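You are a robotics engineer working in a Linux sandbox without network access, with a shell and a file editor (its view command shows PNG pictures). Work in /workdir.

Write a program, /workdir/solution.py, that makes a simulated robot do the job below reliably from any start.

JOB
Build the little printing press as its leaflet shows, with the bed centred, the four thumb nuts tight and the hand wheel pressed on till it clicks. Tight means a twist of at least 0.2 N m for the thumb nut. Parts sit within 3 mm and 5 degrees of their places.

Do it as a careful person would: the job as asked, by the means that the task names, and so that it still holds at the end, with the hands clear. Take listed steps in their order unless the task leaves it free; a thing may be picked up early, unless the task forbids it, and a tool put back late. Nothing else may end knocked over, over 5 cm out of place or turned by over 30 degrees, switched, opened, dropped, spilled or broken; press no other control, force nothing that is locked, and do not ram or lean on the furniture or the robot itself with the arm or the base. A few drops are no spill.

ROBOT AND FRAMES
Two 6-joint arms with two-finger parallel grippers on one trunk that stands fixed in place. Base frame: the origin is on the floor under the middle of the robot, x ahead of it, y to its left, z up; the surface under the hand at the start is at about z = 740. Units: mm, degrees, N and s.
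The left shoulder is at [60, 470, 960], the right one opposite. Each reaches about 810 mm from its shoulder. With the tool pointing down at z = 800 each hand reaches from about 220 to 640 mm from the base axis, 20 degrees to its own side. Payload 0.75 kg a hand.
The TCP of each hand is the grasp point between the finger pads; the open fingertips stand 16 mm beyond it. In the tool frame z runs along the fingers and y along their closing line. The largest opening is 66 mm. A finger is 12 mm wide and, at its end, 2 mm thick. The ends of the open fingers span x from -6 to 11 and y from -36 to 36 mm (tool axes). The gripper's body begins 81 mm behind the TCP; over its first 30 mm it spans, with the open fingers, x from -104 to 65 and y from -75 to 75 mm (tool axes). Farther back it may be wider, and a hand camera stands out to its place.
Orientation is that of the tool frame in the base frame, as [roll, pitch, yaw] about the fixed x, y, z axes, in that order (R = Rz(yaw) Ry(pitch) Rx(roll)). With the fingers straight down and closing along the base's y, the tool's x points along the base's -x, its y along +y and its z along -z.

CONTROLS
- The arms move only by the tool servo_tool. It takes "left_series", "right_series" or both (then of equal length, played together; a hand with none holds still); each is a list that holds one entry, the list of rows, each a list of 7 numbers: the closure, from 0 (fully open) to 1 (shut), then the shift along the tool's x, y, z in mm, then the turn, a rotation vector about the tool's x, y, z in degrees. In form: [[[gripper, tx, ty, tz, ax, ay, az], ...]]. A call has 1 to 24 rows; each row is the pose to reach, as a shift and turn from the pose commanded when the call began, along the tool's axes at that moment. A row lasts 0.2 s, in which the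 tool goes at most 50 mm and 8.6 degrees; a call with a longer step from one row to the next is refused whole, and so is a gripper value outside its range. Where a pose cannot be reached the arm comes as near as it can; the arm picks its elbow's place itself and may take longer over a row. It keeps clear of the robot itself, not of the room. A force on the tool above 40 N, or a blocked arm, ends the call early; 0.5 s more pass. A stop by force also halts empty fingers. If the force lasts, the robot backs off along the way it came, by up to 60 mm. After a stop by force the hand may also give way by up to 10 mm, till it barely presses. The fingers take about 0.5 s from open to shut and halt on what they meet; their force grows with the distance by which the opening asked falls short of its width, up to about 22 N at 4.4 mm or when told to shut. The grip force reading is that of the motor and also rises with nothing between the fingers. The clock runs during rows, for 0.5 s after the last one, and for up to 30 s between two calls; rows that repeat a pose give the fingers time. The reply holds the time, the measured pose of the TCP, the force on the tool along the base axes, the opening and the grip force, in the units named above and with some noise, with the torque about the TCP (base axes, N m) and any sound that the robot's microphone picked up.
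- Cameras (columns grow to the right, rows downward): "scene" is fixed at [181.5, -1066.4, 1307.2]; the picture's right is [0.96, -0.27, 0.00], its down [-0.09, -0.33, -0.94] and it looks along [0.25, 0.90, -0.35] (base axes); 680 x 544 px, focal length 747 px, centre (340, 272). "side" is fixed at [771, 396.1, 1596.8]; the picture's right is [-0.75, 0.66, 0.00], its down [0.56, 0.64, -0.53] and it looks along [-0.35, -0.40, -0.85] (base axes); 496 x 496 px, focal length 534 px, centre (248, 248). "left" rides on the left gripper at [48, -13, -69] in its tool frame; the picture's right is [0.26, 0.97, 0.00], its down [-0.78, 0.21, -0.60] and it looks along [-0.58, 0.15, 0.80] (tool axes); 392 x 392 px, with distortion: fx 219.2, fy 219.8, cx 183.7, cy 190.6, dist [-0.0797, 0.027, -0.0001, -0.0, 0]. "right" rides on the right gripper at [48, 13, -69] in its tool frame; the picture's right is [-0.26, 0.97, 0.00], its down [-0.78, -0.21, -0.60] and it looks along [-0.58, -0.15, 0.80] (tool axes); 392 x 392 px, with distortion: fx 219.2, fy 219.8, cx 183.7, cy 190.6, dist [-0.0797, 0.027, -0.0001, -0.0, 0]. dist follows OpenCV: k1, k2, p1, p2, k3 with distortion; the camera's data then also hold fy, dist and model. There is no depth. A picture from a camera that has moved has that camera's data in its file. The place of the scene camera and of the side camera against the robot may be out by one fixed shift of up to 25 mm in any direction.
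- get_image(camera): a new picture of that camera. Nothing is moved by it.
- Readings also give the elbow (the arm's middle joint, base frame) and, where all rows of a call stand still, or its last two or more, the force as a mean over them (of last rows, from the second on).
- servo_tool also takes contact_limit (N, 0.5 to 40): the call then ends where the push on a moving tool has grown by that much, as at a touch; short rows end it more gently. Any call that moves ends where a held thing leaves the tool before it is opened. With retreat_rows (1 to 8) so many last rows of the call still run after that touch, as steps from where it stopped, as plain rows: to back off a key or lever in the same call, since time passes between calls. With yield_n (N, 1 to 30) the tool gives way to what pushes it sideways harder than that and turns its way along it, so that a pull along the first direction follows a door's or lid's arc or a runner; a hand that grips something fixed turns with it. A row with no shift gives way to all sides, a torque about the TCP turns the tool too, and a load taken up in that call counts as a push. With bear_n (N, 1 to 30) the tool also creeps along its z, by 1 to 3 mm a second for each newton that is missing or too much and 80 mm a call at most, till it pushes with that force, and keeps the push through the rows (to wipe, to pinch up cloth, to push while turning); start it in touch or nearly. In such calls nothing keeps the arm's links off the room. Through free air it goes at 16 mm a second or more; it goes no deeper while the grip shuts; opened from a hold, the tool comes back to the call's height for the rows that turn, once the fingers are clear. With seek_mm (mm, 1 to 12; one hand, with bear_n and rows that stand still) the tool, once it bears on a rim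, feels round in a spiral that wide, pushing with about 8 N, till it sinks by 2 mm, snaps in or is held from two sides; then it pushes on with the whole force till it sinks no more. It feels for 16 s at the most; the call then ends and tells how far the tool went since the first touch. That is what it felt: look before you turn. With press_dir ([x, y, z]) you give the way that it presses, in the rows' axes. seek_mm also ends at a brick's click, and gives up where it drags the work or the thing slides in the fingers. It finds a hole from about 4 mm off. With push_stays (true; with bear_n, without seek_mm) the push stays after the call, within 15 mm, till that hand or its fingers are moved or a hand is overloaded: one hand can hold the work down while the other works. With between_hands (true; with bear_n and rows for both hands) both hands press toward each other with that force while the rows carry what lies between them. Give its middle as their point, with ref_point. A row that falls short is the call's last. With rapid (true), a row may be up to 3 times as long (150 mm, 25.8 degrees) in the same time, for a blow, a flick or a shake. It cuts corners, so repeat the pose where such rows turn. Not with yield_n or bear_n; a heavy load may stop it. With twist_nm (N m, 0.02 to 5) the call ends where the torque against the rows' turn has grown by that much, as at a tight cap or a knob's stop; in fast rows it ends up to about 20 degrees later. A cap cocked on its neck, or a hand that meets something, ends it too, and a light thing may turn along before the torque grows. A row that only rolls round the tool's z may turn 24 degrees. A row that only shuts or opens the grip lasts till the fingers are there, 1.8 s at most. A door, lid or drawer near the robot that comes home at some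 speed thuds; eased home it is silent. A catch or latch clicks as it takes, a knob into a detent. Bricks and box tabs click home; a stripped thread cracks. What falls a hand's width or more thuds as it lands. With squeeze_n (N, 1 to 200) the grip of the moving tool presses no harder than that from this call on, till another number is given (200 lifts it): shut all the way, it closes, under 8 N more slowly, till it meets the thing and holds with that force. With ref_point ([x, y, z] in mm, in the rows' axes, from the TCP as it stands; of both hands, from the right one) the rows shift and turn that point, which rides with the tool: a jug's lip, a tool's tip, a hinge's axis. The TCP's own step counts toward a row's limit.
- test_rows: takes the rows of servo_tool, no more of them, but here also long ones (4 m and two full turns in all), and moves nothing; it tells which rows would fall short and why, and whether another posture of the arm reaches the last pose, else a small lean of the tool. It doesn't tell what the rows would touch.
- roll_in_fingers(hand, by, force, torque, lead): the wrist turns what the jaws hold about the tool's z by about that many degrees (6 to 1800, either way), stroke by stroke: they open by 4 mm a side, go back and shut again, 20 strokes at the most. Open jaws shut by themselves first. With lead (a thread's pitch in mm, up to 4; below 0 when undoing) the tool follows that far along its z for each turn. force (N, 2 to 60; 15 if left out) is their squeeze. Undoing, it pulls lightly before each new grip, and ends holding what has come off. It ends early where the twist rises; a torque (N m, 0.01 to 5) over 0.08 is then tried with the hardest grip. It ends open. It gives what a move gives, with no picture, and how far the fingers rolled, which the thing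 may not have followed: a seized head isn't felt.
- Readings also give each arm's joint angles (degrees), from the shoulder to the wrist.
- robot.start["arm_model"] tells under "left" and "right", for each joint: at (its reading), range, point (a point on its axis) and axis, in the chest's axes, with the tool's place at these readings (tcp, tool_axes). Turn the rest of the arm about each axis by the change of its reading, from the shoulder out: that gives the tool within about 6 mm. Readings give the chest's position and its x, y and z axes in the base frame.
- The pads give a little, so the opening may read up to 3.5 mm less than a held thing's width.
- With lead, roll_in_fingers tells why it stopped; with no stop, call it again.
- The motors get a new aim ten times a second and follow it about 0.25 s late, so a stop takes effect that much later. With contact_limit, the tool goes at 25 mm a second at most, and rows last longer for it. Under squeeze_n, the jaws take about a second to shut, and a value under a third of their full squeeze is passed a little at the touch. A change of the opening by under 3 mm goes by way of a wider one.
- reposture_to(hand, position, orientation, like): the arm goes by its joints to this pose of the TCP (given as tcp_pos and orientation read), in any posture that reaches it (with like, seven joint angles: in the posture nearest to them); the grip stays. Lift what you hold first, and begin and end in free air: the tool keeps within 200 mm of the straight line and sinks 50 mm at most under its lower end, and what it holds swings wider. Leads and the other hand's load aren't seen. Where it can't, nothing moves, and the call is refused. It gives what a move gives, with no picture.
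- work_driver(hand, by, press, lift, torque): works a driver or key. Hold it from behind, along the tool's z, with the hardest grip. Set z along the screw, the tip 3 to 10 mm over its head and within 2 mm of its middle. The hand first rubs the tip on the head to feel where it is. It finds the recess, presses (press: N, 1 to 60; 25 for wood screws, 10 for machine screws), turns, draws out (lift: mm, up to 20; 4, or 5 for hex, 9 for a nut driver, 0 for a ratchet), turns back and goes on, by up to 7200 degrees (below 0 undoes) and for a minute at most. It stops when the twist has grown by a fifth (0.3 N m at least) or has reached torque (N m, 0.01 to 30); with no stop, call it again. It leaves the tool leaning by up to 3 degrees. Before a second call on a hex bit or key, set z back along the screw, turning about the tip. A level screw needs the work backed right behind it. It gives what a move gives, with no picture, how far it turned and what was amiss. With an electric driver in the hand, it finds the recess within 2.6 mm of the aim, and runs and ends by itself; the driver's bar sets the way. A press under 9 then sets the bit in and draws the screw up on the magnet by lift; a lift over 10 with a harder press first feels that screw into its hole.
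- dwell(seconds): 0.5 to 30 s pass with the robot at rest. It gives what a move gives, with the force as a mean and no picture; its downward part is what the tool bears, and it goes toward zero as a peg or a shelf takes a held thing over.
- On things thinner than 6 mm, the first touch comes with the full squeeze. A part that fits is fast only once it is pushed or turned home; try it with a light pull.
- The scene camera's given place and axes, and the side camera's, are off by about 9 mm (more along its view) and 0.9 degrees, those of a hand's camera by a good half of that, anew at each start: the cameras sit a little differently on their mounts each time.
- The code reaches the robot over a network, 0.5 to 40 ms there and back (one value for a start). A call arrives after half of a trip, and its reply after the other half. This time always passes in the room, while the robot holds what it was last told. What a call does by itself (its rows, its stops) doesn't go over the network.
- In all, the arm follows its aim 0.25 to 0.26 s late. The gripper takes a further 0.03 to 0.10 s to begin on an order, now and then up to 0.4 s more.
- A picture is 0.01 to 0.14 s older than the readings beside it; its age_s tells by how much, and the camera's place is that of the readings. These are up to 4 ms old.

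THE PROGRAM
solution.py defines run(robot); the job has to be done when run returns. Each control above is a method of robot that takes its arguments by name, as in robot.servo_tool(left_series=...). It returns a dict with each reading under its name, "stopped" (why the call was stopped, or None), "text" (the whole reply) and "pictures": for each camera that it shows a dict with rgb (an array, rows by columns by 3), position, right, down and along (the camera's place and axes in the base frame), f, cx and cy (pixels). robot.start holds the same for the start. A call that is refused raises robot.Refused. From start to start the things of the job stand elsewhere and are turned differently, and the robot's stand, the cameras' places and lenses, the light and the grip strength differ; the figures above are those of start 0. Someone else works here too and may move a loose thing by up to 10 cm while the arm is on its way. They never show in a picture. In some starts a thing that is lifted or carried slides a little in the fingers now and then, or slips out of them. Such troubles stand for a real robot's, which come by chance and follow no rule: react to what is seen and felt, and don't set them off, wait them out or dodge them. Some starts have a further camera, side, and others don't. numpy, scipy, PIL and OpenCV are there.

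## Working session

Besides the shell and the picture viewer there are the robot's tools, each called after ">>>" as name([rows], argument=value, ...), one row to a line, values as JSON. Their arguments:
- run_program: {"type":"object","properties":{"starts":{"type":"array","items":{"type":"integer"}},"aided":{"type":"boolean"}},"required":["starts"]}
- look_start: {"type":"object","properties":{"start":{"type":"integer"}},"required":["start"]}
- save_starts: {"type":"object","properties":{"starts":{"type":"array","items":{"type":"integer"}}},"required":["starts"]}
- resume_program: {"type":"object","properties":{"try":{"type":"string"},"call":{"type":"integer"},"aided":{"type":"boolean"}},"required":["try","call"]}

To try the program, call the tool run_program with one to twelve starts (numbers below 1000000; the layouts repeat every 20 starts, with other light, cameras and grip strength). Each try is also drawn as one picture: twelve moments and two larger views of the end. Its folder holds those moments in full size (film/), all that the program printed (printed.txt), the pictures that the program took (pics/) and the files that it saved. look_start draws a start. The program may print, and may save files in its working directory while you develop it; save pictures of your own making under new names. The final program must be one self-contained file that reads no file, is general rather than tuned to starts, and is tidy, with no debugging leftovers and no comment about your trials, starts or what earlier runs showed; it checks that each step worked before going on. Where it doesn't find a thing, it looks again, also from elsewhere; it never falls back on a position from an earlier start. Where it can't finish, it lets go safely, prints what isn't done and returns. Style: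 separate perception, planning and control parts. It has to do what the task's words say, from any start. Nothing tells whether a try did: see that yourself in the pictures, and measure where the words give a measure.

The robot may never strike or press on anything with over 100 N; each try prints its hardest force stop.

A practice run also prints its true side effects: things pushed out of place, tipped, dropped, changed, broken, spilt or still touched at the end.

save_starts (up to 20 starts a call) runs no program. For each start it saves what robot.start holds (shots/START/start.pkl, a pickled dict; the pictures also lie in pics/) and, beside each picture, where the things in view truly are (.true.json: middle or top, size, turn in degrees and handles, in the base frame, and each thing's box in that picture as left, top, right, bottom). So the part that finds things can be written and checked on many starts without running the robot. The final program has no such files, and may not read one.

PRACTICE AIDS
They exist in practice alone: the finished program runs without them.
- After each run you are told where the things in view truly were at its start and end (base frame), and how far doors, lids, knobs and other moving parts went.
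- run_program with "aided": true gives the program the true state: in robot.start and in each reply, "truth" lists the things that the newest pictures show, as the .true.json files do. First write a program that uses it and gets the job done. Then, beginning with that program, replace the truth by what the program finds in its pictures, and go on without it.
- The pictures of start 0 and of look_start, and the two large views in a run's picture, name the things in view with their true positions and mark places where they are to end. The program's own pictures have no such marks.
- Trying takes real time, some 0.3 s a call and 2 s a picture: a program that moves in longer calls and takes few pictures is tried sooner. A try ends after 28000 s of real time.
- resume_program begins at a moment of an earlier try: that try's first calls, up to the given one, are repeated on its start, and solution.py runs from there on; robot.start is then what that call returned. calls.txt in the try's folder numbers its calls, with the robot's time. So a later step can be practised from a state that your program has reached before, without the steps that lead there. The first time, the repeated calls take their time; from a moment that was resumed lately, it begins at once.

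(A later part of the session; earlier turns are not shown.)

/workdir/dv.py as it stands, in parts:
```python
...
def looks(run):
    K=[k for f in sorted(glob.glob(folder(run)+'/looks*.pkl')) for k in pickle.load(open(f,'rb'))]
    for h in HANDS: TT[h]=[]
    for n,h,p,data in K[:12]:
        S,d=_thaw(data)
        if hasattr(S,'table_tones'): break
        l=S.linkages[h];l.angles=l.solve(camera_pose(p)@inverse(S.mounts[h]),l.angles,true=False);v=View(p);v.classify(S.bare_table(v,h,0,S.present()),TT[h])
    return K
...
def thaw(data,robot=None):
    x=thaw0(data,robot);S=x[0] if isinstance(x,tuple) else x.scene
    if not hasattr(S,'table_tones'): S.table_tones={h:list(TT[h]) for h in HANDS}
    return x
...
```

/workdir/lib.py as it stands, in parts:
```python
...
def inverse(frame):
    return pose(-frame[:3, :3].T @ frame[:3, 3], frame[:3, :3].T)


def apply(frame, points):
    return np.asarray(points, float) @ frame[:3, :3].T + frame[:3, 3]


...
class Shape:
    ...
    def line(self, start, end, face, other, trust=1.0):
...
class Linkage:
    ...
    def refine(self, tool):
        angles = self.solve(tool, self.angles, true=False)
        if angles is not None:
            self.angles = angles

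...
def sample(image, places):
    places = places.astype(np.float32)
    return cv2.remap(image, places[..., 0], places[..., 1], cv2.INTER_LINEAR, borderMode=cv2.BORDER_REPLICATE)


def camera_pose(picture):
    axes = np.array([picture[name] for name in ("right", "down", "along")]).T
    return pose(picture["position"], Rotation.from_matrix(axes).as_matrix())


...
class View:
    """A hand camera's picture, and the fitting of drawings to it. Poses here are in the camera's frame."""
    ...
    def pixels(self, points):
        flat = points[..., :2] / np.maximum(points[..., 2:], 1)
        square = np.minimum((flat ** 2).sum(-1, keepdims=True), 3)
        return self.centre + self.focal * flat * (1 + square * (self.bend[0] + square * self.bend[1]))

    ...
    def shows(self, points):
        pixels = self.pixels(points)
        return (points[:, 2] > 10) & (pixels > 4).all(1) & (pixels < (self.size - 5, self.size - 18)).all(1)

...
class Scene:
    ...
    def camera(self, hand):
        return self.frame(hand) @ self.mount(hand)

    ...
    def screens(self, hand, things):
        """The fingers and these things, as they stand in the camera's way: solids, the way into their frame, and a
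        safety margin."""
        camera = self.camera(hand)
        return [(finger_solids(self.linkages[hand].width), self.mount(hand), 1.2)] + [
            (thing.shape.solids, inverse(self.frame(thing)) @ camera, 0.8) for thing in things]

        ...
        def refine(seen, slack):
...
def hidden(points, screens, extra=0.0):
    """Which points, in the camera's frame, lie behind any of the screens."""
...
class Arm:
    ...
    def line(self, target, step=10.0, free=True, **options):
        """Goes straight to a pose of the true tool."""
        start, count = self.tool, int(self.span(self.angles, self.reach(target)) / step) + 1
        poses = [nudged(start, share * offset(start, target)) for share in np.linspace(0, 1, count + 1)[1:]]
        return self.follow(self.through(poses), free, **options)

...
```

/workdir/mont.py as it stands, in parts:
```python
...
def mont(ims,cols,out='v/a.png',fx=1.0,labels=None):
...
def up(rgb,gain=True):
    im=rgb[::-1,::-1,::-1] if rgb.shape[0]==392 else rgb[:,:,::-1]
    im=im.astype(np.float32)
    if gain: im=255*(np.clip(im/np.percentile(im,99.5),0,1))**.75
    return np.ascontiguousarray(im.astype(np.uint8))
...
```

View /workdir/v/a.png

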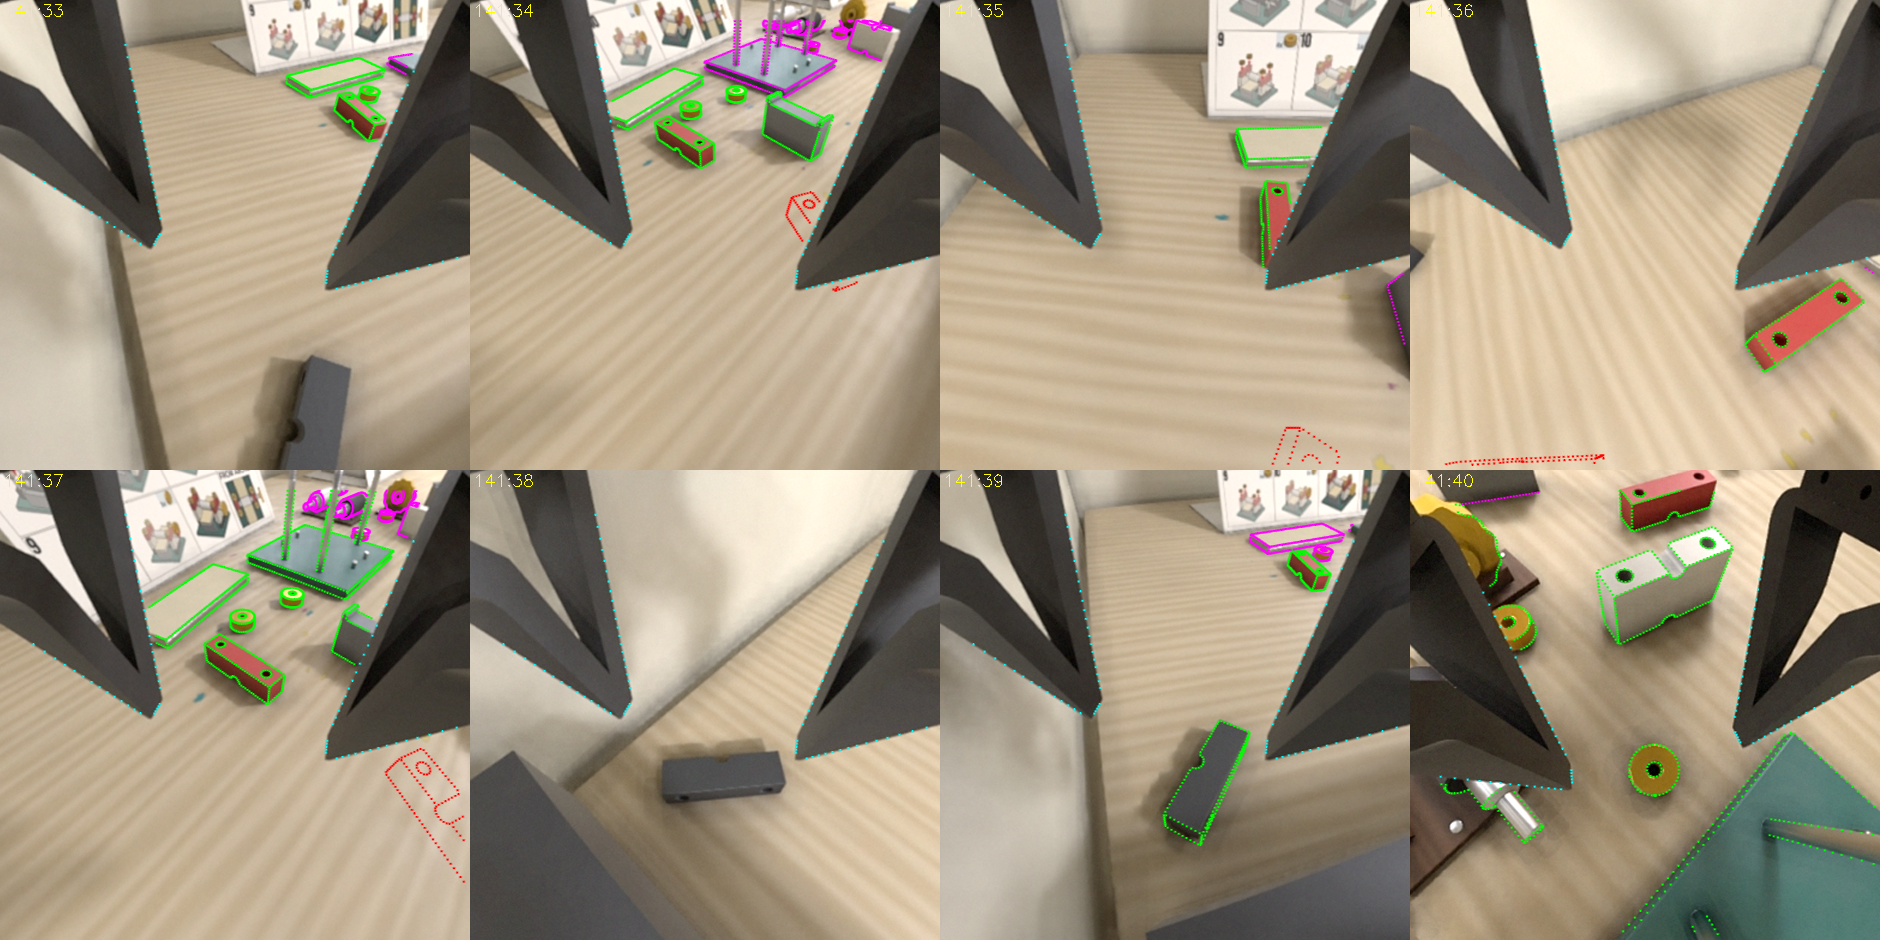

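View /workdir/start0/pics/000_scene.png

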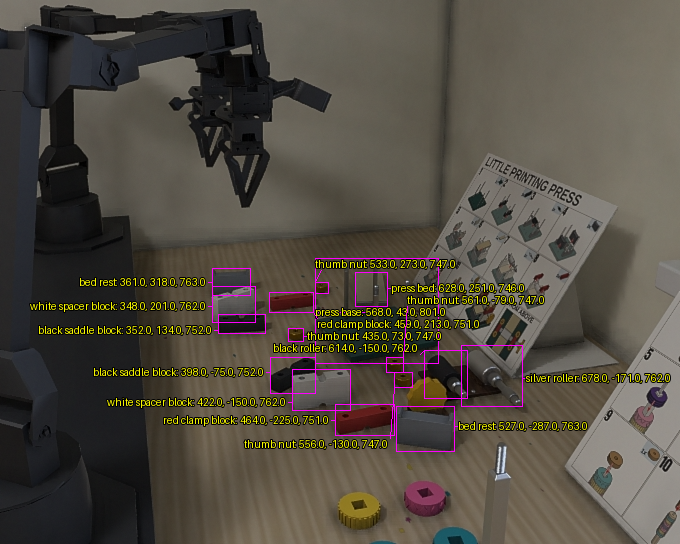

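```bash
cd /workdir && cat src/b_vision.py
```

```text
# ======================================================================================================
# Perception: one picture
# ======================================================================================================

# Colours against the table's, as means and spreads of log brightness, warmth (red against blue) and tint.
PALETTE = {
    "table": ((0, 0, 0), (0.14, 0.03, 0.014)),
    "shade": ((-0.5, 0.03, 0), (0.35, 0.05, 0.025)),
    "cream": ((0.1, -0.01, -0.036), (0.18, 0.035, 0.014)),
    "white": ((0.42, -0.14, -0.027), (0.18, 0.045, 0.02)),
    "grey": ((-0.25, -0.22, -0.04), (0.26, 0.055, 0.025)),
    "black": ((-1.05, -0.19, -0.03), (0.36, 0.075, 0.04)),
    "brown": ((-0.72, -0.13, 0.075), (0.22, 0.055, 0.035)),
    "green": ((-0.6, -0.14, -0.4), (0.35, 0.08, 0.12)),
    "red": ((-0.55, -0.12, 0.82), (0.4, 0.09, 0.22)),
    "yellow": ((-0.5, 0.75, -0.14), (0.4, 0.22, 0.09)),
}
NEUTRAL = ("black", "grey", "steel", "white", "cream")
TONES = np.array([[1 / 3, 1 / 3, 1 / 3], [0, 1, -1], [1, -1.4, 0.4]], np.float32)
CONTRASTS = np.array([[1 / 3, 1 / 3, 1 / 3], [0, 0.8, -0.8], [1, -1.4, 0.4]], np.float32)


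def blurred(image, sigma):
    return cv2.GaussianBlur(image, (0, 0), sigma)


def sample(image, places):
    places = places.astype(np.float32)
    return cv2.remap(image, places[..., 0], places[..., 1], cv2.INTER_LINEAR, borderMode=cv2.BORDER_REPLICATE)


def camera_pose(picture):
    axes = np.array([picture[name] for name in ("right", "down", "along")]).T
    return pose(picture["position"], Rotation.from_matrix(axes).as_matrix())


def coloured(rows, colour):
    """Which rows of an outline bound the colour. Those with little trust are on bare steel."""
    return (rows[:, 10] > 0) & ((rows[:, 9] > 0.35) | (colour == "steel"))


class View:
    """A hand camera's picture, and the fitting of drawings to it. Poses here are in the camera's frame."""

    def __init__(self, picture):
        self.up = camera_pose(picture)[2, :3]
        self.rgb = picture["rgb"].astype(np.float32)
        self.size = self.rgb.shape[0]
        self.focal, self.centre = np.array([picture["f"], picture["fy"]]), np.array([picture["cx"], picture["cy"]])
        self.bend = picture["dist"][:2]
        self.contrasts = blurred(self.rgb, 0.7) @ CONTRASTS.T
        self.colours, self.ridges = {}, {}
        self.random = np.random.default_rng(0)

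    def pixels(self, points):
        flat = points[..., :2] / np.maximum(points[..., 2:], 1)
        square = np.minimum((flat ** 2).sum(-1, keepdims=True), 3)
        return self.centre + self.focal * flat * (1 + square * (self.bend[0] + square * self.bend[1]))

    def rays(self, pixels):
        rays = np.concatenate([(pixels - self.centre) / self.focal, np.ones_like(pixels[..., :1])], -1)
        for _ in range(4):
            rays[..., :2] += (pixels - self.pixels(rays)) / self.focal
        return rays

    def ground(self, camera, level):
        """Where the rays through every fourth pixel meet a level plane."""
        rays = self.rays(np.stack(np.meshgrid(*[np.arange(1.5, self.size, 4)] * 2), -1)) @ camera[:3, :3].T
        return camera[:3, 3] + rays * (camera[2, 3] - level) / np.maximum(-rays[..., 2:], 1e-3)

    def shows(self, points):
        pixels = self.pixels(points)
        return (points[:, 2] > 10) & (pixels > 4).all(1) & (pixels < (self.size - 5, self.size - 18)).all(1)

    def classify(self, table, history):
        """Works out how likely each pixel has each colour, given the grid's cells that should show bare table and
        the table's tones in this camera's earlier pictures."""
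        tones = np.log(blurred(self.rgb, 1.0) + 8) @ TONES.T
        coarse = cv2.resize(tones, table.shape, interpolation=cv2.INTER_AREA)
        history.append(np.median(coarse[table] if table.sum() > 50 else coarse.reshape(-1, 3), 0))
        usual = local = np.median(history, 0)
        for spreads in ((0.5, 0.06, 0.025), (0.2, 0.05, 0.015)):
            weight = table * np.exp(-0.5 * (((coarse - local) / spreads) ** 2).sum(-1))
            local = (blurred(coarse * weight[..., None], 9) + 0.003 * usual) / (blurred(weight, 9)[..., None] + 0.003)
        self.tones = tones - cv2.resize(local.astype(np.float32), tones.shape[:2])
        odds = {name: (1 + (((self.tones - np.float32(mean)) / np.float32(spread)) ** 2).sum(-1) / 8) ** -5.5
                / np.float32(np.prod(spread)) for name, (mean, spread) in PALETTE.items()}
        total = sum(odds.values()) + 0.05
        self.colours = {(name, 0): value / total for name, value in odds.items()}
        self.colours["steel", 0] = self.colours["white", 0] + self.colours["grey", 0]
        self.colours["drab", 0] = self.colours["black", 0] + self.colours["grey", 0]
        self.colours["bare", 0] = self.colours["table", 0] + self.colours["shade", 0]
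        self.colours["dark", 0] = np.maximum(-self.tones[..., 0] / 0.9, -self.tones[..., 1] / 0.16).clip(0, 1)

    def colour(self, name, blur):
        if (name, blur) not in self.colours:
            self.colours[name, blur] = blurred(self.colours[name, 0], blur)
        return self.colours[name, blur]

    def trace(self, rows, frame):
        """Each outline point's pixel, outward normal, length per mm, and motion for a nudge of the frame."""
        points = apply(frame, rows[:, :3])
        pixels = self.pixels(points)
        slopes = np.stack([(self.pixels(points + 0.01 * axis) - pixels) * 100 for axis in frame[:3, :3].T], -1)
        along, outward = np.einsum("nij,nj->ni", slopes, rows[:, 3:6]), np.einsum("nij,nj->ni", slopes, rows[:, 6:9])
        normals = unit(along)[:, ::-1] * (1, -1)
        normals *= np.where((normals * outward).sum(1, keepdims=True) < 0, -1, 1)
        motion = np.concatenate([slopes, np.cross(rows[:, None, :3], slopes) * RAD], -1)
        return pixels, normals, np.linalg.norm(along, axis=1), motion

    def match(self, colour, pixels, normals, weights, blur):
        """How well outlines (one in each row of pixels) have the colour inside and not outside, up to 1."""
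        image, depth = self.colour(colour, blur), (0.8 + blur) * normals
        return (sample(image, pixels - depth) - sample(image, pixels + depth)).clip(-1, 1) @ (weights / weights.sum())

    def creases(self, blur):
        """How near each pixel is to a clear edge, for six directions across it: six pictures, one under the other."""
        if blur not in self.ridges:
            if blur == 1:
                slopes = [cv2.Sobel(self.contrasts, -1, dx, 1 - dx) / (4 * self.contrasts[..., :1] + 60) for dx in (1, 0)]
                sizes = [np.linalg.norm(np.cos(a) * slopes[0] + np.sin(a) * slopes[1], axis=2)
                         for a in np.float32(np.arange(6) * np.pi / 6)]
                tops = cv2.dilate(np.max(sizes, 0), np.ones((5, 5)))
                self.ridges[1] = np.vstack([size ** 2 / (size ** 2 + 0.5 * tops ** 2 + 0.05 ** 2) * 1.5 for size in sizes])
            else:
                self.ridges[blur] = blurred(self.creases(1), 0.8 * blur) * blur ** 0.6
        return self.ridges[blur]

    def agreement(self, rows, colour, pixels, normals, lengths, blur):
        """How well outlines (one in each row of pixels) lie on edges and round their colour."""
        weights, rim = lengths * rows[:, 9], coloured(rows, colour)
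        score = self.match(colour, pixels[:, rim], normals[rim], weights[rim], blur) if rim.any() else 0
        if blur <= 4:
            sheets = np.round(np.arctan2(normals[:, 1], normals[:, 0]) * 6 / np.pi) % 6
            places = pixels.clip(0, self.size - 1) + np.outer(sheets, (0, self.size))
            score = 0.15 * blur * score + sample(self.creases(blur), places) @ (weights / weights.sum())
        return score

    def search(self, rows, colour, frame, cov):
        """The nudge, among those that cov allows, that lays the outline best on the picture."""
        rows = rows[::len(rows) // 130 + 1]
        if len(rows) < 10:
            return np.zeros(6)
        pixels, normals, lengths, motion = self.trace(rows, frame)
        values, vectors = np.linalg.eigh(cov)
        root = vectors * np.sqrt(values.clip(0))
        _, sizes, ways = np.linalg.svd(motion.reshape(-1, 6) @ root / np.sqrt(len(rows)), full_matrices=False)
        root, sizes = root @ ways[sizes > 0.5].T, sizes[sizes > 0.5]
        best = np.zeros((1, len(sizes)))
        for blur, stride in ((8, 12), (4, 6), (2, 3), (2, 2), (1, 1.5), (1, 0.7)):
            if len(sizes) and stride < max(sizes[0] * 1.3, 1):
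                spread = np.minimum(1.3, (1e3 if len(best) == 1 else stride) / sizes)
                count = min(200 * len(sizes), 700) // len(best)
                draws = np.repeat(best, count, 0) + self.random.normal(size=(count * len(best), len(sizes))) * spread
                draws = np.vstack([np.zeros(len(sizes)), best, draws])
                moved = pixels + (draws @ (motion @ root).reshape(-1, len(sizes)).T).reshape(len(draws), -1, 2)
                score = self.agreement(rows, colour, moved, normals, lengths, blur) - 0.003 * (draws ** 2).sum(1)
                best = draws[np.argsort(-score)[:8]]
        return root @ best[0]

    def edges(self, pixels, normals, reach):
        """How far along each normal the nearest clear edge lies, and its contrast."""
        steps = np.arange(-reach - 1, reach + 1.01, 0.5)
        places = pixels[:, None] + steps[:, None] * normals[:, None]
        profile = sum(sample(self.contrasts, places + k * normals[:, None, ::-1] * (1, -1)) for k in (-1, 0, 1)) / 3
        slope, steps = np.linalg.norm(profile[:, 2:] - profile[:, :-2], axis=2), steps[2:-2]
        before, here, after = slope[:, :-2], slope[:, 1:-1], slope[:, 2:]
        peaks = here * (here >= before) * (here > after)
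        chosen = np.arange(len(pixels)), np.argmax(peaks * np.exp(-0.5 * (steps / reach) ** 2), 1)
        fine = 0.25 * (before - after)[chosen] / np.minimum((before - 2 * here + after)[chosen], -1e-6)
        return steps[chosen[1]] + fine.clip(-0.5, 0.5), peaks[chosen] / (profile[..., 0].mean(1) + 15)

    def bears_out(self, rows, colour, frame):
        """How much of these lines the picture shows, less what it does not."""
        if not len(rows):
            return 0.0
        if colour == "steel":       # a shiny axle has no reliable edges, but it hides the table that shows beside it
            beside = rows[:, :3] * Y + np.multiply.outer([[-1], [0], [1]], 11 * unit(np.cross(inverse(frame)[:3, 3], Y)))
            left, middle, right = sample(self.colour("bare", 0), self.pixels(apply(frame, beside)))
            return 0.5 * (np.minimum(left, right) * (1 - middle) - middle ** 2).sum()
        pixels, normals, lengths, _ = self.trace(rows, frame)
        gaps, contrast = self.edges(pixels, normals, 2)
        return rows[:, 9] * np.minimum(0.6 * lengths, 1.5) @ np.where((np.abs(gaps) < 1.1) & (contrast > 0.025), 1, -1)

    def fit(self, visible, colour, frame, cov, spacing=2.5):
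        """Fits the outline that visible(frame) gives, starting from the frame and within cov."""
        rows, _ = visible(frame)
        step = self.search(rows, colour, frame, cov)
        rows, share = visible(nudged(frame, step))
        if np.linalg.norm(step[3:]) > 4:
            step += self.search(rows, colour, nudged(frame, step), cov / 4)
            rows, share = visible(nudged(frame, step))
        if len(rows) < 12:
            return None
        faint = 0.012 if colour == "cream" else 0.025
        for reach in (4, 3, 2.5, 2, 2):
            pixels, normals, lengths, motion = self.trace(rows, nudged(frame, step))
            gaps, contrast = self.edges(pixels, normals, reach)
            slopes = np.einsum("ni,nij->nj", normals, motion)
            worth = rows[:, 9] * np.minimum(lengths * spacing / 4, 1.5)
            weights = worth * (contrast / faint / 4 - 0.2).clip(0, 1) / (1 + (gaps * 4 / reach) ** 2) / 0.35 ** 2
            info, pull = slopes.T @ (slopes * weights[:, None]), slopes.T @ (weights * (gaps + slopes @ step))
            step = cov @ np.linalg.solve(np.eye(6) + info @ cov, pull)
        rim, found = worth * rows[:, 10] + 1e-9, (np.abs(gaps) < 1.1) & (contrast > faint)
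        likeness = max(self.match(colour, pixels[None], normals, rim * coloured(rows, colour) + 1e-9, blur)[0] for blur in (1, 2))
        endwise = rim * slopes[:, 1] ** 2 / (motion[:, :, 1] ** 2).sum(1)       # long edges alone fit anywhere along y
        support = min(rim @ found / rim.sum(), endwise @ found / endwise.sum() + 0.3 if endwise.sum() > 3 else 1)
        if colour == "steel":       # it mirrors what is about it, so a clear outline has to do
            likeness = max(1.3 * likeness, support - 0.5)
        elif rim.sum() > 28:        # light and shade can belie a colour, but not a long, clear outline
            likeness = max(likeness, support - 0.63)
        bias = 0.08 + 0.0008 * np.linalg.norm(apply(frame, rows[:, :3].mean(0)))
        radius = max(rows[:, :3].std(0).max() * 1.7, 8)
        temper = np.eye(6) + info * np.repeat([bias, bias / radius / RAD], 3) ** 2
        return Fit(nudged(frame, step), np.linalg.solve(temper, info), np.linalg.solve(temper, pull - info @ step),
                   support, likeness, share, 4 * rim.sum(), worth @ (2 * found - 1))


class Fit(collections.namedtuple("Fit", "frame info rest support likeness share length merit")):
    """A fitted outline: info and rest are the normal equations for a further nudge of its frame. Support is the
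    part of it that lies on edges, likeness how well its colour ends there, share how much shows (length pixels),
    and merit what the picture confirms of all its lines, less what it does not."""

    def pull(self, expected):
        return self.rest + self.info @ offset(expected, self.frame)

    def unspun(self, expected):
        """The fit without what it says of the turn about y."""
        share = self.info[4] / (self.info[4, 4] + 1e-9)
        return self._replace(frame=self.frame @ pose(axes=rot(Y * -offset(expected, self.frame)[4])),
                             info=self.info - np.outer(share, self.info[4]), rest=self.rest - share * self.rest[4])

    def convincing(self, margin=0.0):
        return self.support > 0.58 + margin * (1.4 - 1.5 * self.likeness) and self.likeness > 0.2 + margin / 2


# ======================================================================================================
# Perception: the scene
# ======================================================================================================

WORK_LOW, WORK_HIGH = np.array([150.0, -370]), np.array([715.0, 520])
STRAY_MARGIN = np.array([0.0, 70])                  # how far beyond that a part may have strayed
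ORDER = ("base", "clamp", "spacer", "saddle", "rest", "wheel", "black roller", "nut", "bed", "silver roller")

# A single sighting of a missing part, at which a closer look may pay.
Hint = collections.namedtuple("Hint", "score kind frame clear")


def spreads(*values):
< truncated lines 252-455 >
...it is expected. A mounted one is believed to have moved only on clear evidence."""
        seen = inverse(self.camera(hand)) @ self.frame(thing)
        distance = np.linalg.norm(seen[:3, 3])
        if thing not in self.present() or distance > 520 or not view.shows(apply(seen, thing.shape.edges[:, :3])).any():
            return
        gain = self.gain(thing) - self.camera_gain(hand, seen)
        expected, screens = gain @ self.cov @ gain.T, self.screens(hand, self.present(thing))
        if doubt is None and thing.holder is None:
            doubt = outer_spreads(thing.local, 2, 2, 0, 0, 0, 2)
        fit = None if doubt is None else self.fit_shape(view, thing.shape, screens, seen, 1.5 * expected + doubt)
        favour = 0.1 * isinstance(thing.holder, Thing)
        if fit is None or favour or fit.support < 0.8:
            firm = self.fit_shape(view, thing.shape, screens, seen, 1.5 * expected)
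            if firm and (fit is None or firm.support + favour > fit.support):
                fit = firm
        if fit is None or fit.length < 25 or strict and not (fit.convincing(0.12) and fit.length > 100):
            return
        if not fit.convincing():
            plain = fit.share > 0.7 or thing.kind == "base" and fit.length > 200
            thing.lost = thing.holder is None and plain and distance < 380 and fit.support + 2 * fit.likeness < 0.95
            return
        pull = fit.pull(seen)
        surprise = pull @ np.linalg.lstsq(fit.info + fit.info @ expected @ fit.info, pull, rcond=1e-9)[0]
        if surprise > 25:
            if doubt is None or fit.share < 0.4:
                return
            self.loosen(thing, doubt * 4)
        self.update(gain, fit.info, pull)
        thing.fit = fit
        if thing.faith is not None and thing.holder is None and distance < 200 and fit.share > 0.5:
            self.weigh_sides(view, thing, screens)

    def weigh_sides(self, view, thing, screens):
        """Some parts look much the same either way round; this turns one over if its groove, boss or axle says so."""
        over, visible = pose(axes=rot(X * 180)), self.visibility(view, thing.shape, screens)
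        rival = self.fit_shape(view, thing.shape, screens, thing.fit.frame @ over, spreads(1, 1, 2, 1, 1, 0))
        for fit, sign in ((thing.fit, 1), (rival, -1)) if rival else ():
            rows, _ = visible(fit.frame)
            rows = np.repeat(rows, thing.shape.telltale(*rows[:, :3].T), 0)
            thing.faith += sign * view.bears_out(rows, thing.shape.colour, fit.frame)
        if thing.faith < -6:
            self.cov[thing.slot] = carried(over) @ self.cov[thing.slot]
            self.cov[:, thing.slot] = self.cov[:, thing.slot] @ carried(over).T
            thing.local, thing.faith = thing.local @ over, -thing.faith
        thing.faith = min(thing.faith, 20)

    def discover(self, view, hand):
        """Looks for the things that are not known or not where they were."""
        if "base" in self.missing():
            self.seek_base(view, hand)
        earlier = self.hints + [Hint(0, thing.kind, thing.local, False) for thing in self.things if thing.lost]
        for kinds in (["wheel"], [kind for kind in ORDER if kind not in ("base", "wheel")]):
            found = [(kind, self.examine(view, hand, kind, ray))
                     for kind in kinds if kind in self.missing() for ray in self.patches(view, hand, kind)]
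            for kind, fit in sorted((f for f in found if f[1]), key=lambda f: -f[1].support - f[1].likeness):
                self.consider(hand, kind, fit, earlier)
        self.hints = [hint for hint in self.hints if hint.kind in self.missing()]

    def consider(self, hand, kind, fit, earlier):
        """Adopts a clear sighting or notes a hint. A part that has strayed must show alike in two pictures."""
        frame, clear = self.camera(hand) @ fit.frame, fit.share > 0.7 and fit.convincing(0.14)
        sure, fair = clear, fit.share > 0.55 and fit.convincing(0.05) and np.linalg.norm(fit.frame[:3, 3]) < 320
        if self.strayed(kind):
            sure = fair and any((clear or hint.clear) and hint.kind == kind and alike(kind, hint.frame, frame) for hint in earlier)
        if sure:
            self.adopt(hand, kind, fit)
        elif (clear or fair or fit.support > 0.5 and fit.likeness > 0.3) and self.possible(kind, frame):
            self.hints.append(Hint(fit.support + fit.likeness + clear, kind, frame, clear))

    def strayed(self, kind):
        return [thing for thing in self.find(kind) if thing.lost]

    def missing(self):
        return [kind for kind in ORDER if sum(not thing.lost for thing in self.find(kind)) < COUNTS[kind]]

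    def seek_base(self, view, hand):
        """Lays the base's square over the picture's green, as seen from above, and fits it from there."""
        camera, shape, trials = self.camera(hand), SHAPES["base"], []
        places = view.ground(camera, TABLE + PLATE)
        votes = 2 * view.colour("green", 1) - view.colour("bare", 1)
        votes = cv2.resize(votes, places.shape[:2], interpolation=cv2.INTER_AREA)[on_table(places)]
        before = next((heading(base.local[:3, 0]) for base in self.find("base")), -90)
        riders = [rider for base in self.find("base") for rider in self.riders(base)]
        for axes in (rot(Z * (before + turn)) for turn in range(-44, 45, 4)):
            sums = np.histogram2d(*(places[on_table(places)] @ axes)[:, :2].T, np.arange(-902, 902, 4), weights=votes)[0]
            sums = cv2.boxFilter(sums, -1, (41, 41), normalize=False)
            cell = np.argwhere(sums > sums.max() - 0.5).mean(0)
            trials.append((sums.max(), pose(axes @ (*(4 * cell - 900), TABLE), axes)))
        score, frame = max(trials, key=lambda trial: trial[0])
        fit = score > 150 and self.fit_shape(view, shape, self.screens(hand, self.present()), inverse(camera) @ frame,
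                                             spreads(6, 6, 3, 2, 2, 4), riders)
        if fit and fit.convincing(0.14) and np.linalg.eigvalsh(fit.info[np.ix_((0, 1, 5), (0, 1, 5))])[0] > 1:
            self.adopt(hand, "base", fit)

    def cue(self, kind):
        """The colour by which a kind is looked for; a sheen can make black look grey."""
        return "drab" if SHAPES[kind].colour == "black" and self.strayed(kind) else SHAPES[kind].colour

    def patches(self, view, hand, kind):
        """Rays, in base axes, to where the picture has much of a kind's colour and nothing known accounts for it."""
        camera, colour = self.camera(hand), SHAPES[kind].colour
        covers = [thing for thing in self.present() if not self.strayed(kind) or thing.shape.colour == colour
                  or thing.fit and colour in NEUTRAL and thing.shape.colour in NEUTRAL]
        bare = self.bare_table(view, hand, 30 + STRAY_MARGIN * bool(self.strayed(kind)), covers).astype(np.float32)
        image = blurred(view.colour(self.cue(kind), 1) * cv2.resize(bare, (view.size,) * 2), 12 if kind == "bed" else 4)
        peaks = np.argwhere((image >= cv2.dilate(image, np.ones((21, 21)))) & (image > 0.3))
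        rays = []
        for row, column in sorted(peaks, key=lambda p: -image[p[0], p[1]])[:6]:
            ray = camera[:3, :3] @ view.rays(np.array([[column, row]], float))[0]
            ray *= (TABLE + 20 - camera[2, 3]) / min(ray[2], -1e-3)
            if np.linalg.norm(ray) < 470 and all(np.linalg.norm(ray - other) > 25 for other in rays):
                rays.append(ray)
        return rays

    def examine(self, view, hand, kind, ray):
        """The best fit of a kind of thing along a ray. One that has strayed may lie in any way, and on other things."""
        camera, shape, strayed = self.camera(hand), SHAPES[kind], self.strayed(kind)
        screens, fits = self.screens(hand, self.present()), []

        def refine(seen, slack):
            gain = self.camera_gain(hand, seen)
            fit = self.fit_shape(view, shape, screens, seen, slack + gain @ self.cov @ gain.T / 2)
            if fit and (not strayed or self.possible(kind, camera @ fit.frame)):
                lift, tilt = off_table(kind, camera @ fit.frame)
                flat = abs(lift) < 3.5 and np.linalg.norm(tilt) < 5
                unturned = kind == "silver roller" and any((camera @ fit.frame)[:, 1] @ t.local[:, 1] > 0 for t in strayed)
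                fits.append(fit._replace(merit=fit.merit + 0.3 * (int(flat) + unturned) * abs(fit.merit)))

        for lie in LIES[kind] if strayed else [AXES]:
            score, seen = self.rough_match(view, camera, kind, lie, resting_height(kind, lie) if strayed else STANDING[kind], ray)
            if score > 0.12:
                refine(seen, outer_spreads(lie, *((4, 4, 7, 5, 5, 5) if strayed else (3, 3, 2, 1, 1, 5))))
        aloft = strayed and kind == self.sought and self.crowded(camera[:3, 3] + np.outer((0.5, 0.75, 1), ray))
        if aloft and np.linalg.norm(ray) < 330 and not any(fit.convincing(0.25) for fit in fits):
            for seen in self.tumbled(view, camera, kind, ray):
                refine(seen, spreads(4, 4, 4, 6, 6, 6))
        return max(fits, key=lambda fit: (fit.convincing(), fit.merit), default=None)

    def crowded(self, places):
        """Whether there is anything near these places for a part to come to rest on."""
        return any(np.linalg.norm(places[:, :2] - self.frame(thing)[:2, 3], axis=1).min() < (150 if thing.kind == "base" else 80)
                   for thing in self.present() if thing.holder is None)

    @staticmethod
    def tumbled(view, camera, kind, ray):
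        """The likeliest frames, in the camera's, for a part that lies near a ray at any height and aslant."""
        shape, draw, trials = SHAPES[kind], view.random.normal, []
        size = np.ptp(shape.solids[0].corners, axis=0)

        def attempt(seen, spread, blur):
            rows = shape.outline(seen, view.up)
            rows = rows[::len(rows) // 50 + 1]
            if len(rows) < 6:
                return -1, seen
            _, normals, lengths, _ = view.trace(rows, seen)
            shifts = draw(size=(60, 3)) * spread
            scores = view.agreement(rows, shape.colour, view.pixels(apply(seen, rows[:, :3] + shifts[:, None])), normals, lengths, blur)
            return scores.max() * lengths.mean() ** 0.3, seen @ pose(shifts[scores.argmax()])

        for lie in itertools.islice(itertools.cycle(LIES[kind]), 900):
            place = camera[:3, 3] + ray * (TABLE + view.random.uniform(10, 130) - camera[2, 3]) / ray[2]
            axes = rot(draw(size=3) * (14, 14, 0)) @ rot(Z * view.random.uniform(0, 360)) @ lie
            trials.append(attempt(inverse(camera) @ pose(place, axes), size / 5 + 3, 4))
        for count, spread, blur in ((30, 1, 4), (20, 0.7, 4), (12, 0.5, 2), (8, 0.3, 2)):
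            trials.sort(key=lambda trial: -trial[0])
            trials = [max((attempt(pose(seen[:3, 3] * draw(1, 0.08 * spread), seen[:3, :3] @ rot(draw(size=3) * 8 * spread)),
                                   4 * spread, blur) for _ in range(12)), key=lambda trial: trial[0]) for _, seen in trials[:count]]
        return [seen for _, seen in trials]

    def rough_match(self, view, camera, kind, lie, height, ray):
        """Tries a part that lies one way in all turns and at all places near a ray; gives the best score and frame."""
        shape, trials = SHAPES[kind], []
        corners = shape.solids[0].corners @ lie.T
        place = camera[:3, 3] + ray * (TABLE + height + 0.5 * corners[:, 2].max() - camera[2, 3]) / ray[2]
        shifts = np.array(list(itertools.product(np.linspace(-1, 1, 11), np.linspace(-1, 1, 15), [0])))
        shifts = (shifts * (np.ptp(corners, axis=0) * 0.4 + 4)) @ lie
        for yaw in range(96, 270, 12) if np.ptp(np.ptp(corners[:, :2], axis=0)) > 1 else [0]:
            seen = inverse(camera) @ pose((*place[:2], TABLE + height), rot(Z * yaw) @ lie)
            rows = shape.outline(seen, view.up)
            rows = rows[coloured(rows, shape.colour)]
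            rows = rows[::len(rows) // 60 + 1]
            if len(rows) < 6:
                return 0, seen
            _, normals, lengths, _ = view.trace(rows, seen)
            scores = view.match(self.cue(kind), view.pixels(apply(seen, rows[:, :3] + shifts[:, None])), normals,
                                lengths * rows[:, 9].clip(0.4, 1), 2)
            trials.append((scores.max(), seen @ pose(shifts[scores.argmax()])))
        return max(trials, key=lambda trial: trial[0])

    def possible(self, kind, frame):
        """Whether a part could be at this frame: inside nothing else and, if it has strayed, borne by something."""
        shape, strayed = SHAPES[kind], bool(self.strayed(kind))
        core = (shape.solids[0].corners * np.array([0.6, 0.3, 0])[:, None, None]).reshape(-1, 3)
        others = [(thing.shape, inverse(self.frame(thing)) @ frame) for thing in self.present()]
        if not on_table(frame[:3, 3], STRAY_MARGIN * strayed) or any(
                rival.solids[0].distance(apply(way, core)).min() <= 0 for rival, way in others):
            return False
        height = apply(frame, shape.body.corners)[:, 2].min() - TABLE
        return not strayed or -9 < height < 10 + 15 * self.on_stand(frame) or height > 0 and any(
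            rival.body.distance(apply(way, shape.skeleton)) < 8 for rival, way in others)

    def adopt(self, hand, kind, fit):
        """Takes a fitted thing into the scene, as lying on the table unless the fit says otherwise."""
        camera, strayed = self.camera(hand), self.strayed(kind)
        frame = camera @ fit.frame
        (lift, tilt), ray = off_table(kind, frame), frame[:3, 3] - camera[:3, 3]
        lift = lift if strayed else frame[2, 3] - TABLE - STANDING[kind]
        slack = (1.5 if kind in ROUND else 0.2) * np.ones(3)
        if strayed and kind != "base" and (kind in ROUND or np.linalg.norm(tilt) > 6 or lift > 6):
            slack = (3, 4, 4)
        else:
            frame = pose(frame[:3, 3] - ray * lift / ray[2], rot(tilt) @ frame[:3, :3])
        if kind not in self.missing() or not self.possible(kind, frame):
            return
        thing = min(strayed, key=lambda t: np.linalg.norm(t.local[:3, 3] - frame[:3, 3])) if strayed else self.add(kind)
        if kind in ROUND and not strayed:
            self.stands.append(frame[:3, 3])
        self.put(thing, None, frame, outer_spreads(frame, 40, 40, *slack, 20))
        seen = inverse(camera) @ frame
        self.update(self.gain(thing) - self.camera_gain(hand, seen), fit.info, fit.pull(seen))
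        thing.fit, thing.faith = fit, 0 if thing.shape.telltale and (strayed or kind == "silver roller") else None


def hidden(points, screens, extra=0.0):
    """Which points, in the camera's frame, lie behind any of the screens."""
    result = np.zeros(len(points), bool)
    for solids, way, margin in screens:
        inner = apply(way, points)
        for solid in solids:
            result |= solid.blocks(way[:3, 3], inner, margin + extra)
    return result
```

```bash
cd /workdir && cat > z4.py <<'E'
from dv import *
ims=[];lab=[]
xs=np.arange(1000,100,-2.);ys=np.arange(800,-900,-2.)
G=np.stack([*np.meshgrid(xs,ys,indexing='ij'),np.full((len(xs),len(ys)),740.)],-1)
for s in sys.argv[1:]:
    K=looks('*_start'+s+'/');out=np.zeros(G.shape,np.float32);best=np.full(G.shape[:2],1e9)
    for n,h,p,data in K[:60]:
        S,d=thaw(data);l=S.linkages[h];l.refine(camera_pose(p)@inverse(S.mounts[h]));v=View(p);C=S.camera(h)
        P=apply(inverse(C),G.reshape(-1,3));ok=v.shows(P)&(np.abs(P[:,:2]/P[:,2:]).max(1)<1.1)
        ok[ok]&=~hidden(P[ok],S.screens(h,[]),3)
        ok=ok.reshape(G.shape[:2]);dist=np.linalg.norm(P,axis=1).reshape(G.shape[:2]);use=ok&(dist<best)
        im=sample(v.rgb,v.pixels(P).reshape(*G.shape[:2],2));out[use]=im[use];best[use]=dist[use]
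    out=np.ascontiguousarray(mont.up(out))
    for y in range(-800,801,100): cv2.line(out,(int((800-y)/2),0),(int((800-y)/2),len(xs)),(0,0,255) if y in(600,-600,0) else (90,90,160),1)
    for x in range(200,1000,100): cv2.line(out,(0,int((1000-x)/2)),(len(ys),int((1000-x)/2)),(0,0,255) if x==700 else (90,90,160),1)
    ims.append(out);lab.append(s)
mont.mont(ims,2,labels=lab)
E
timeout 500 python z4.py 141 138 140 143 146 148 2>&1 | tail
```

```text
(no output)
```

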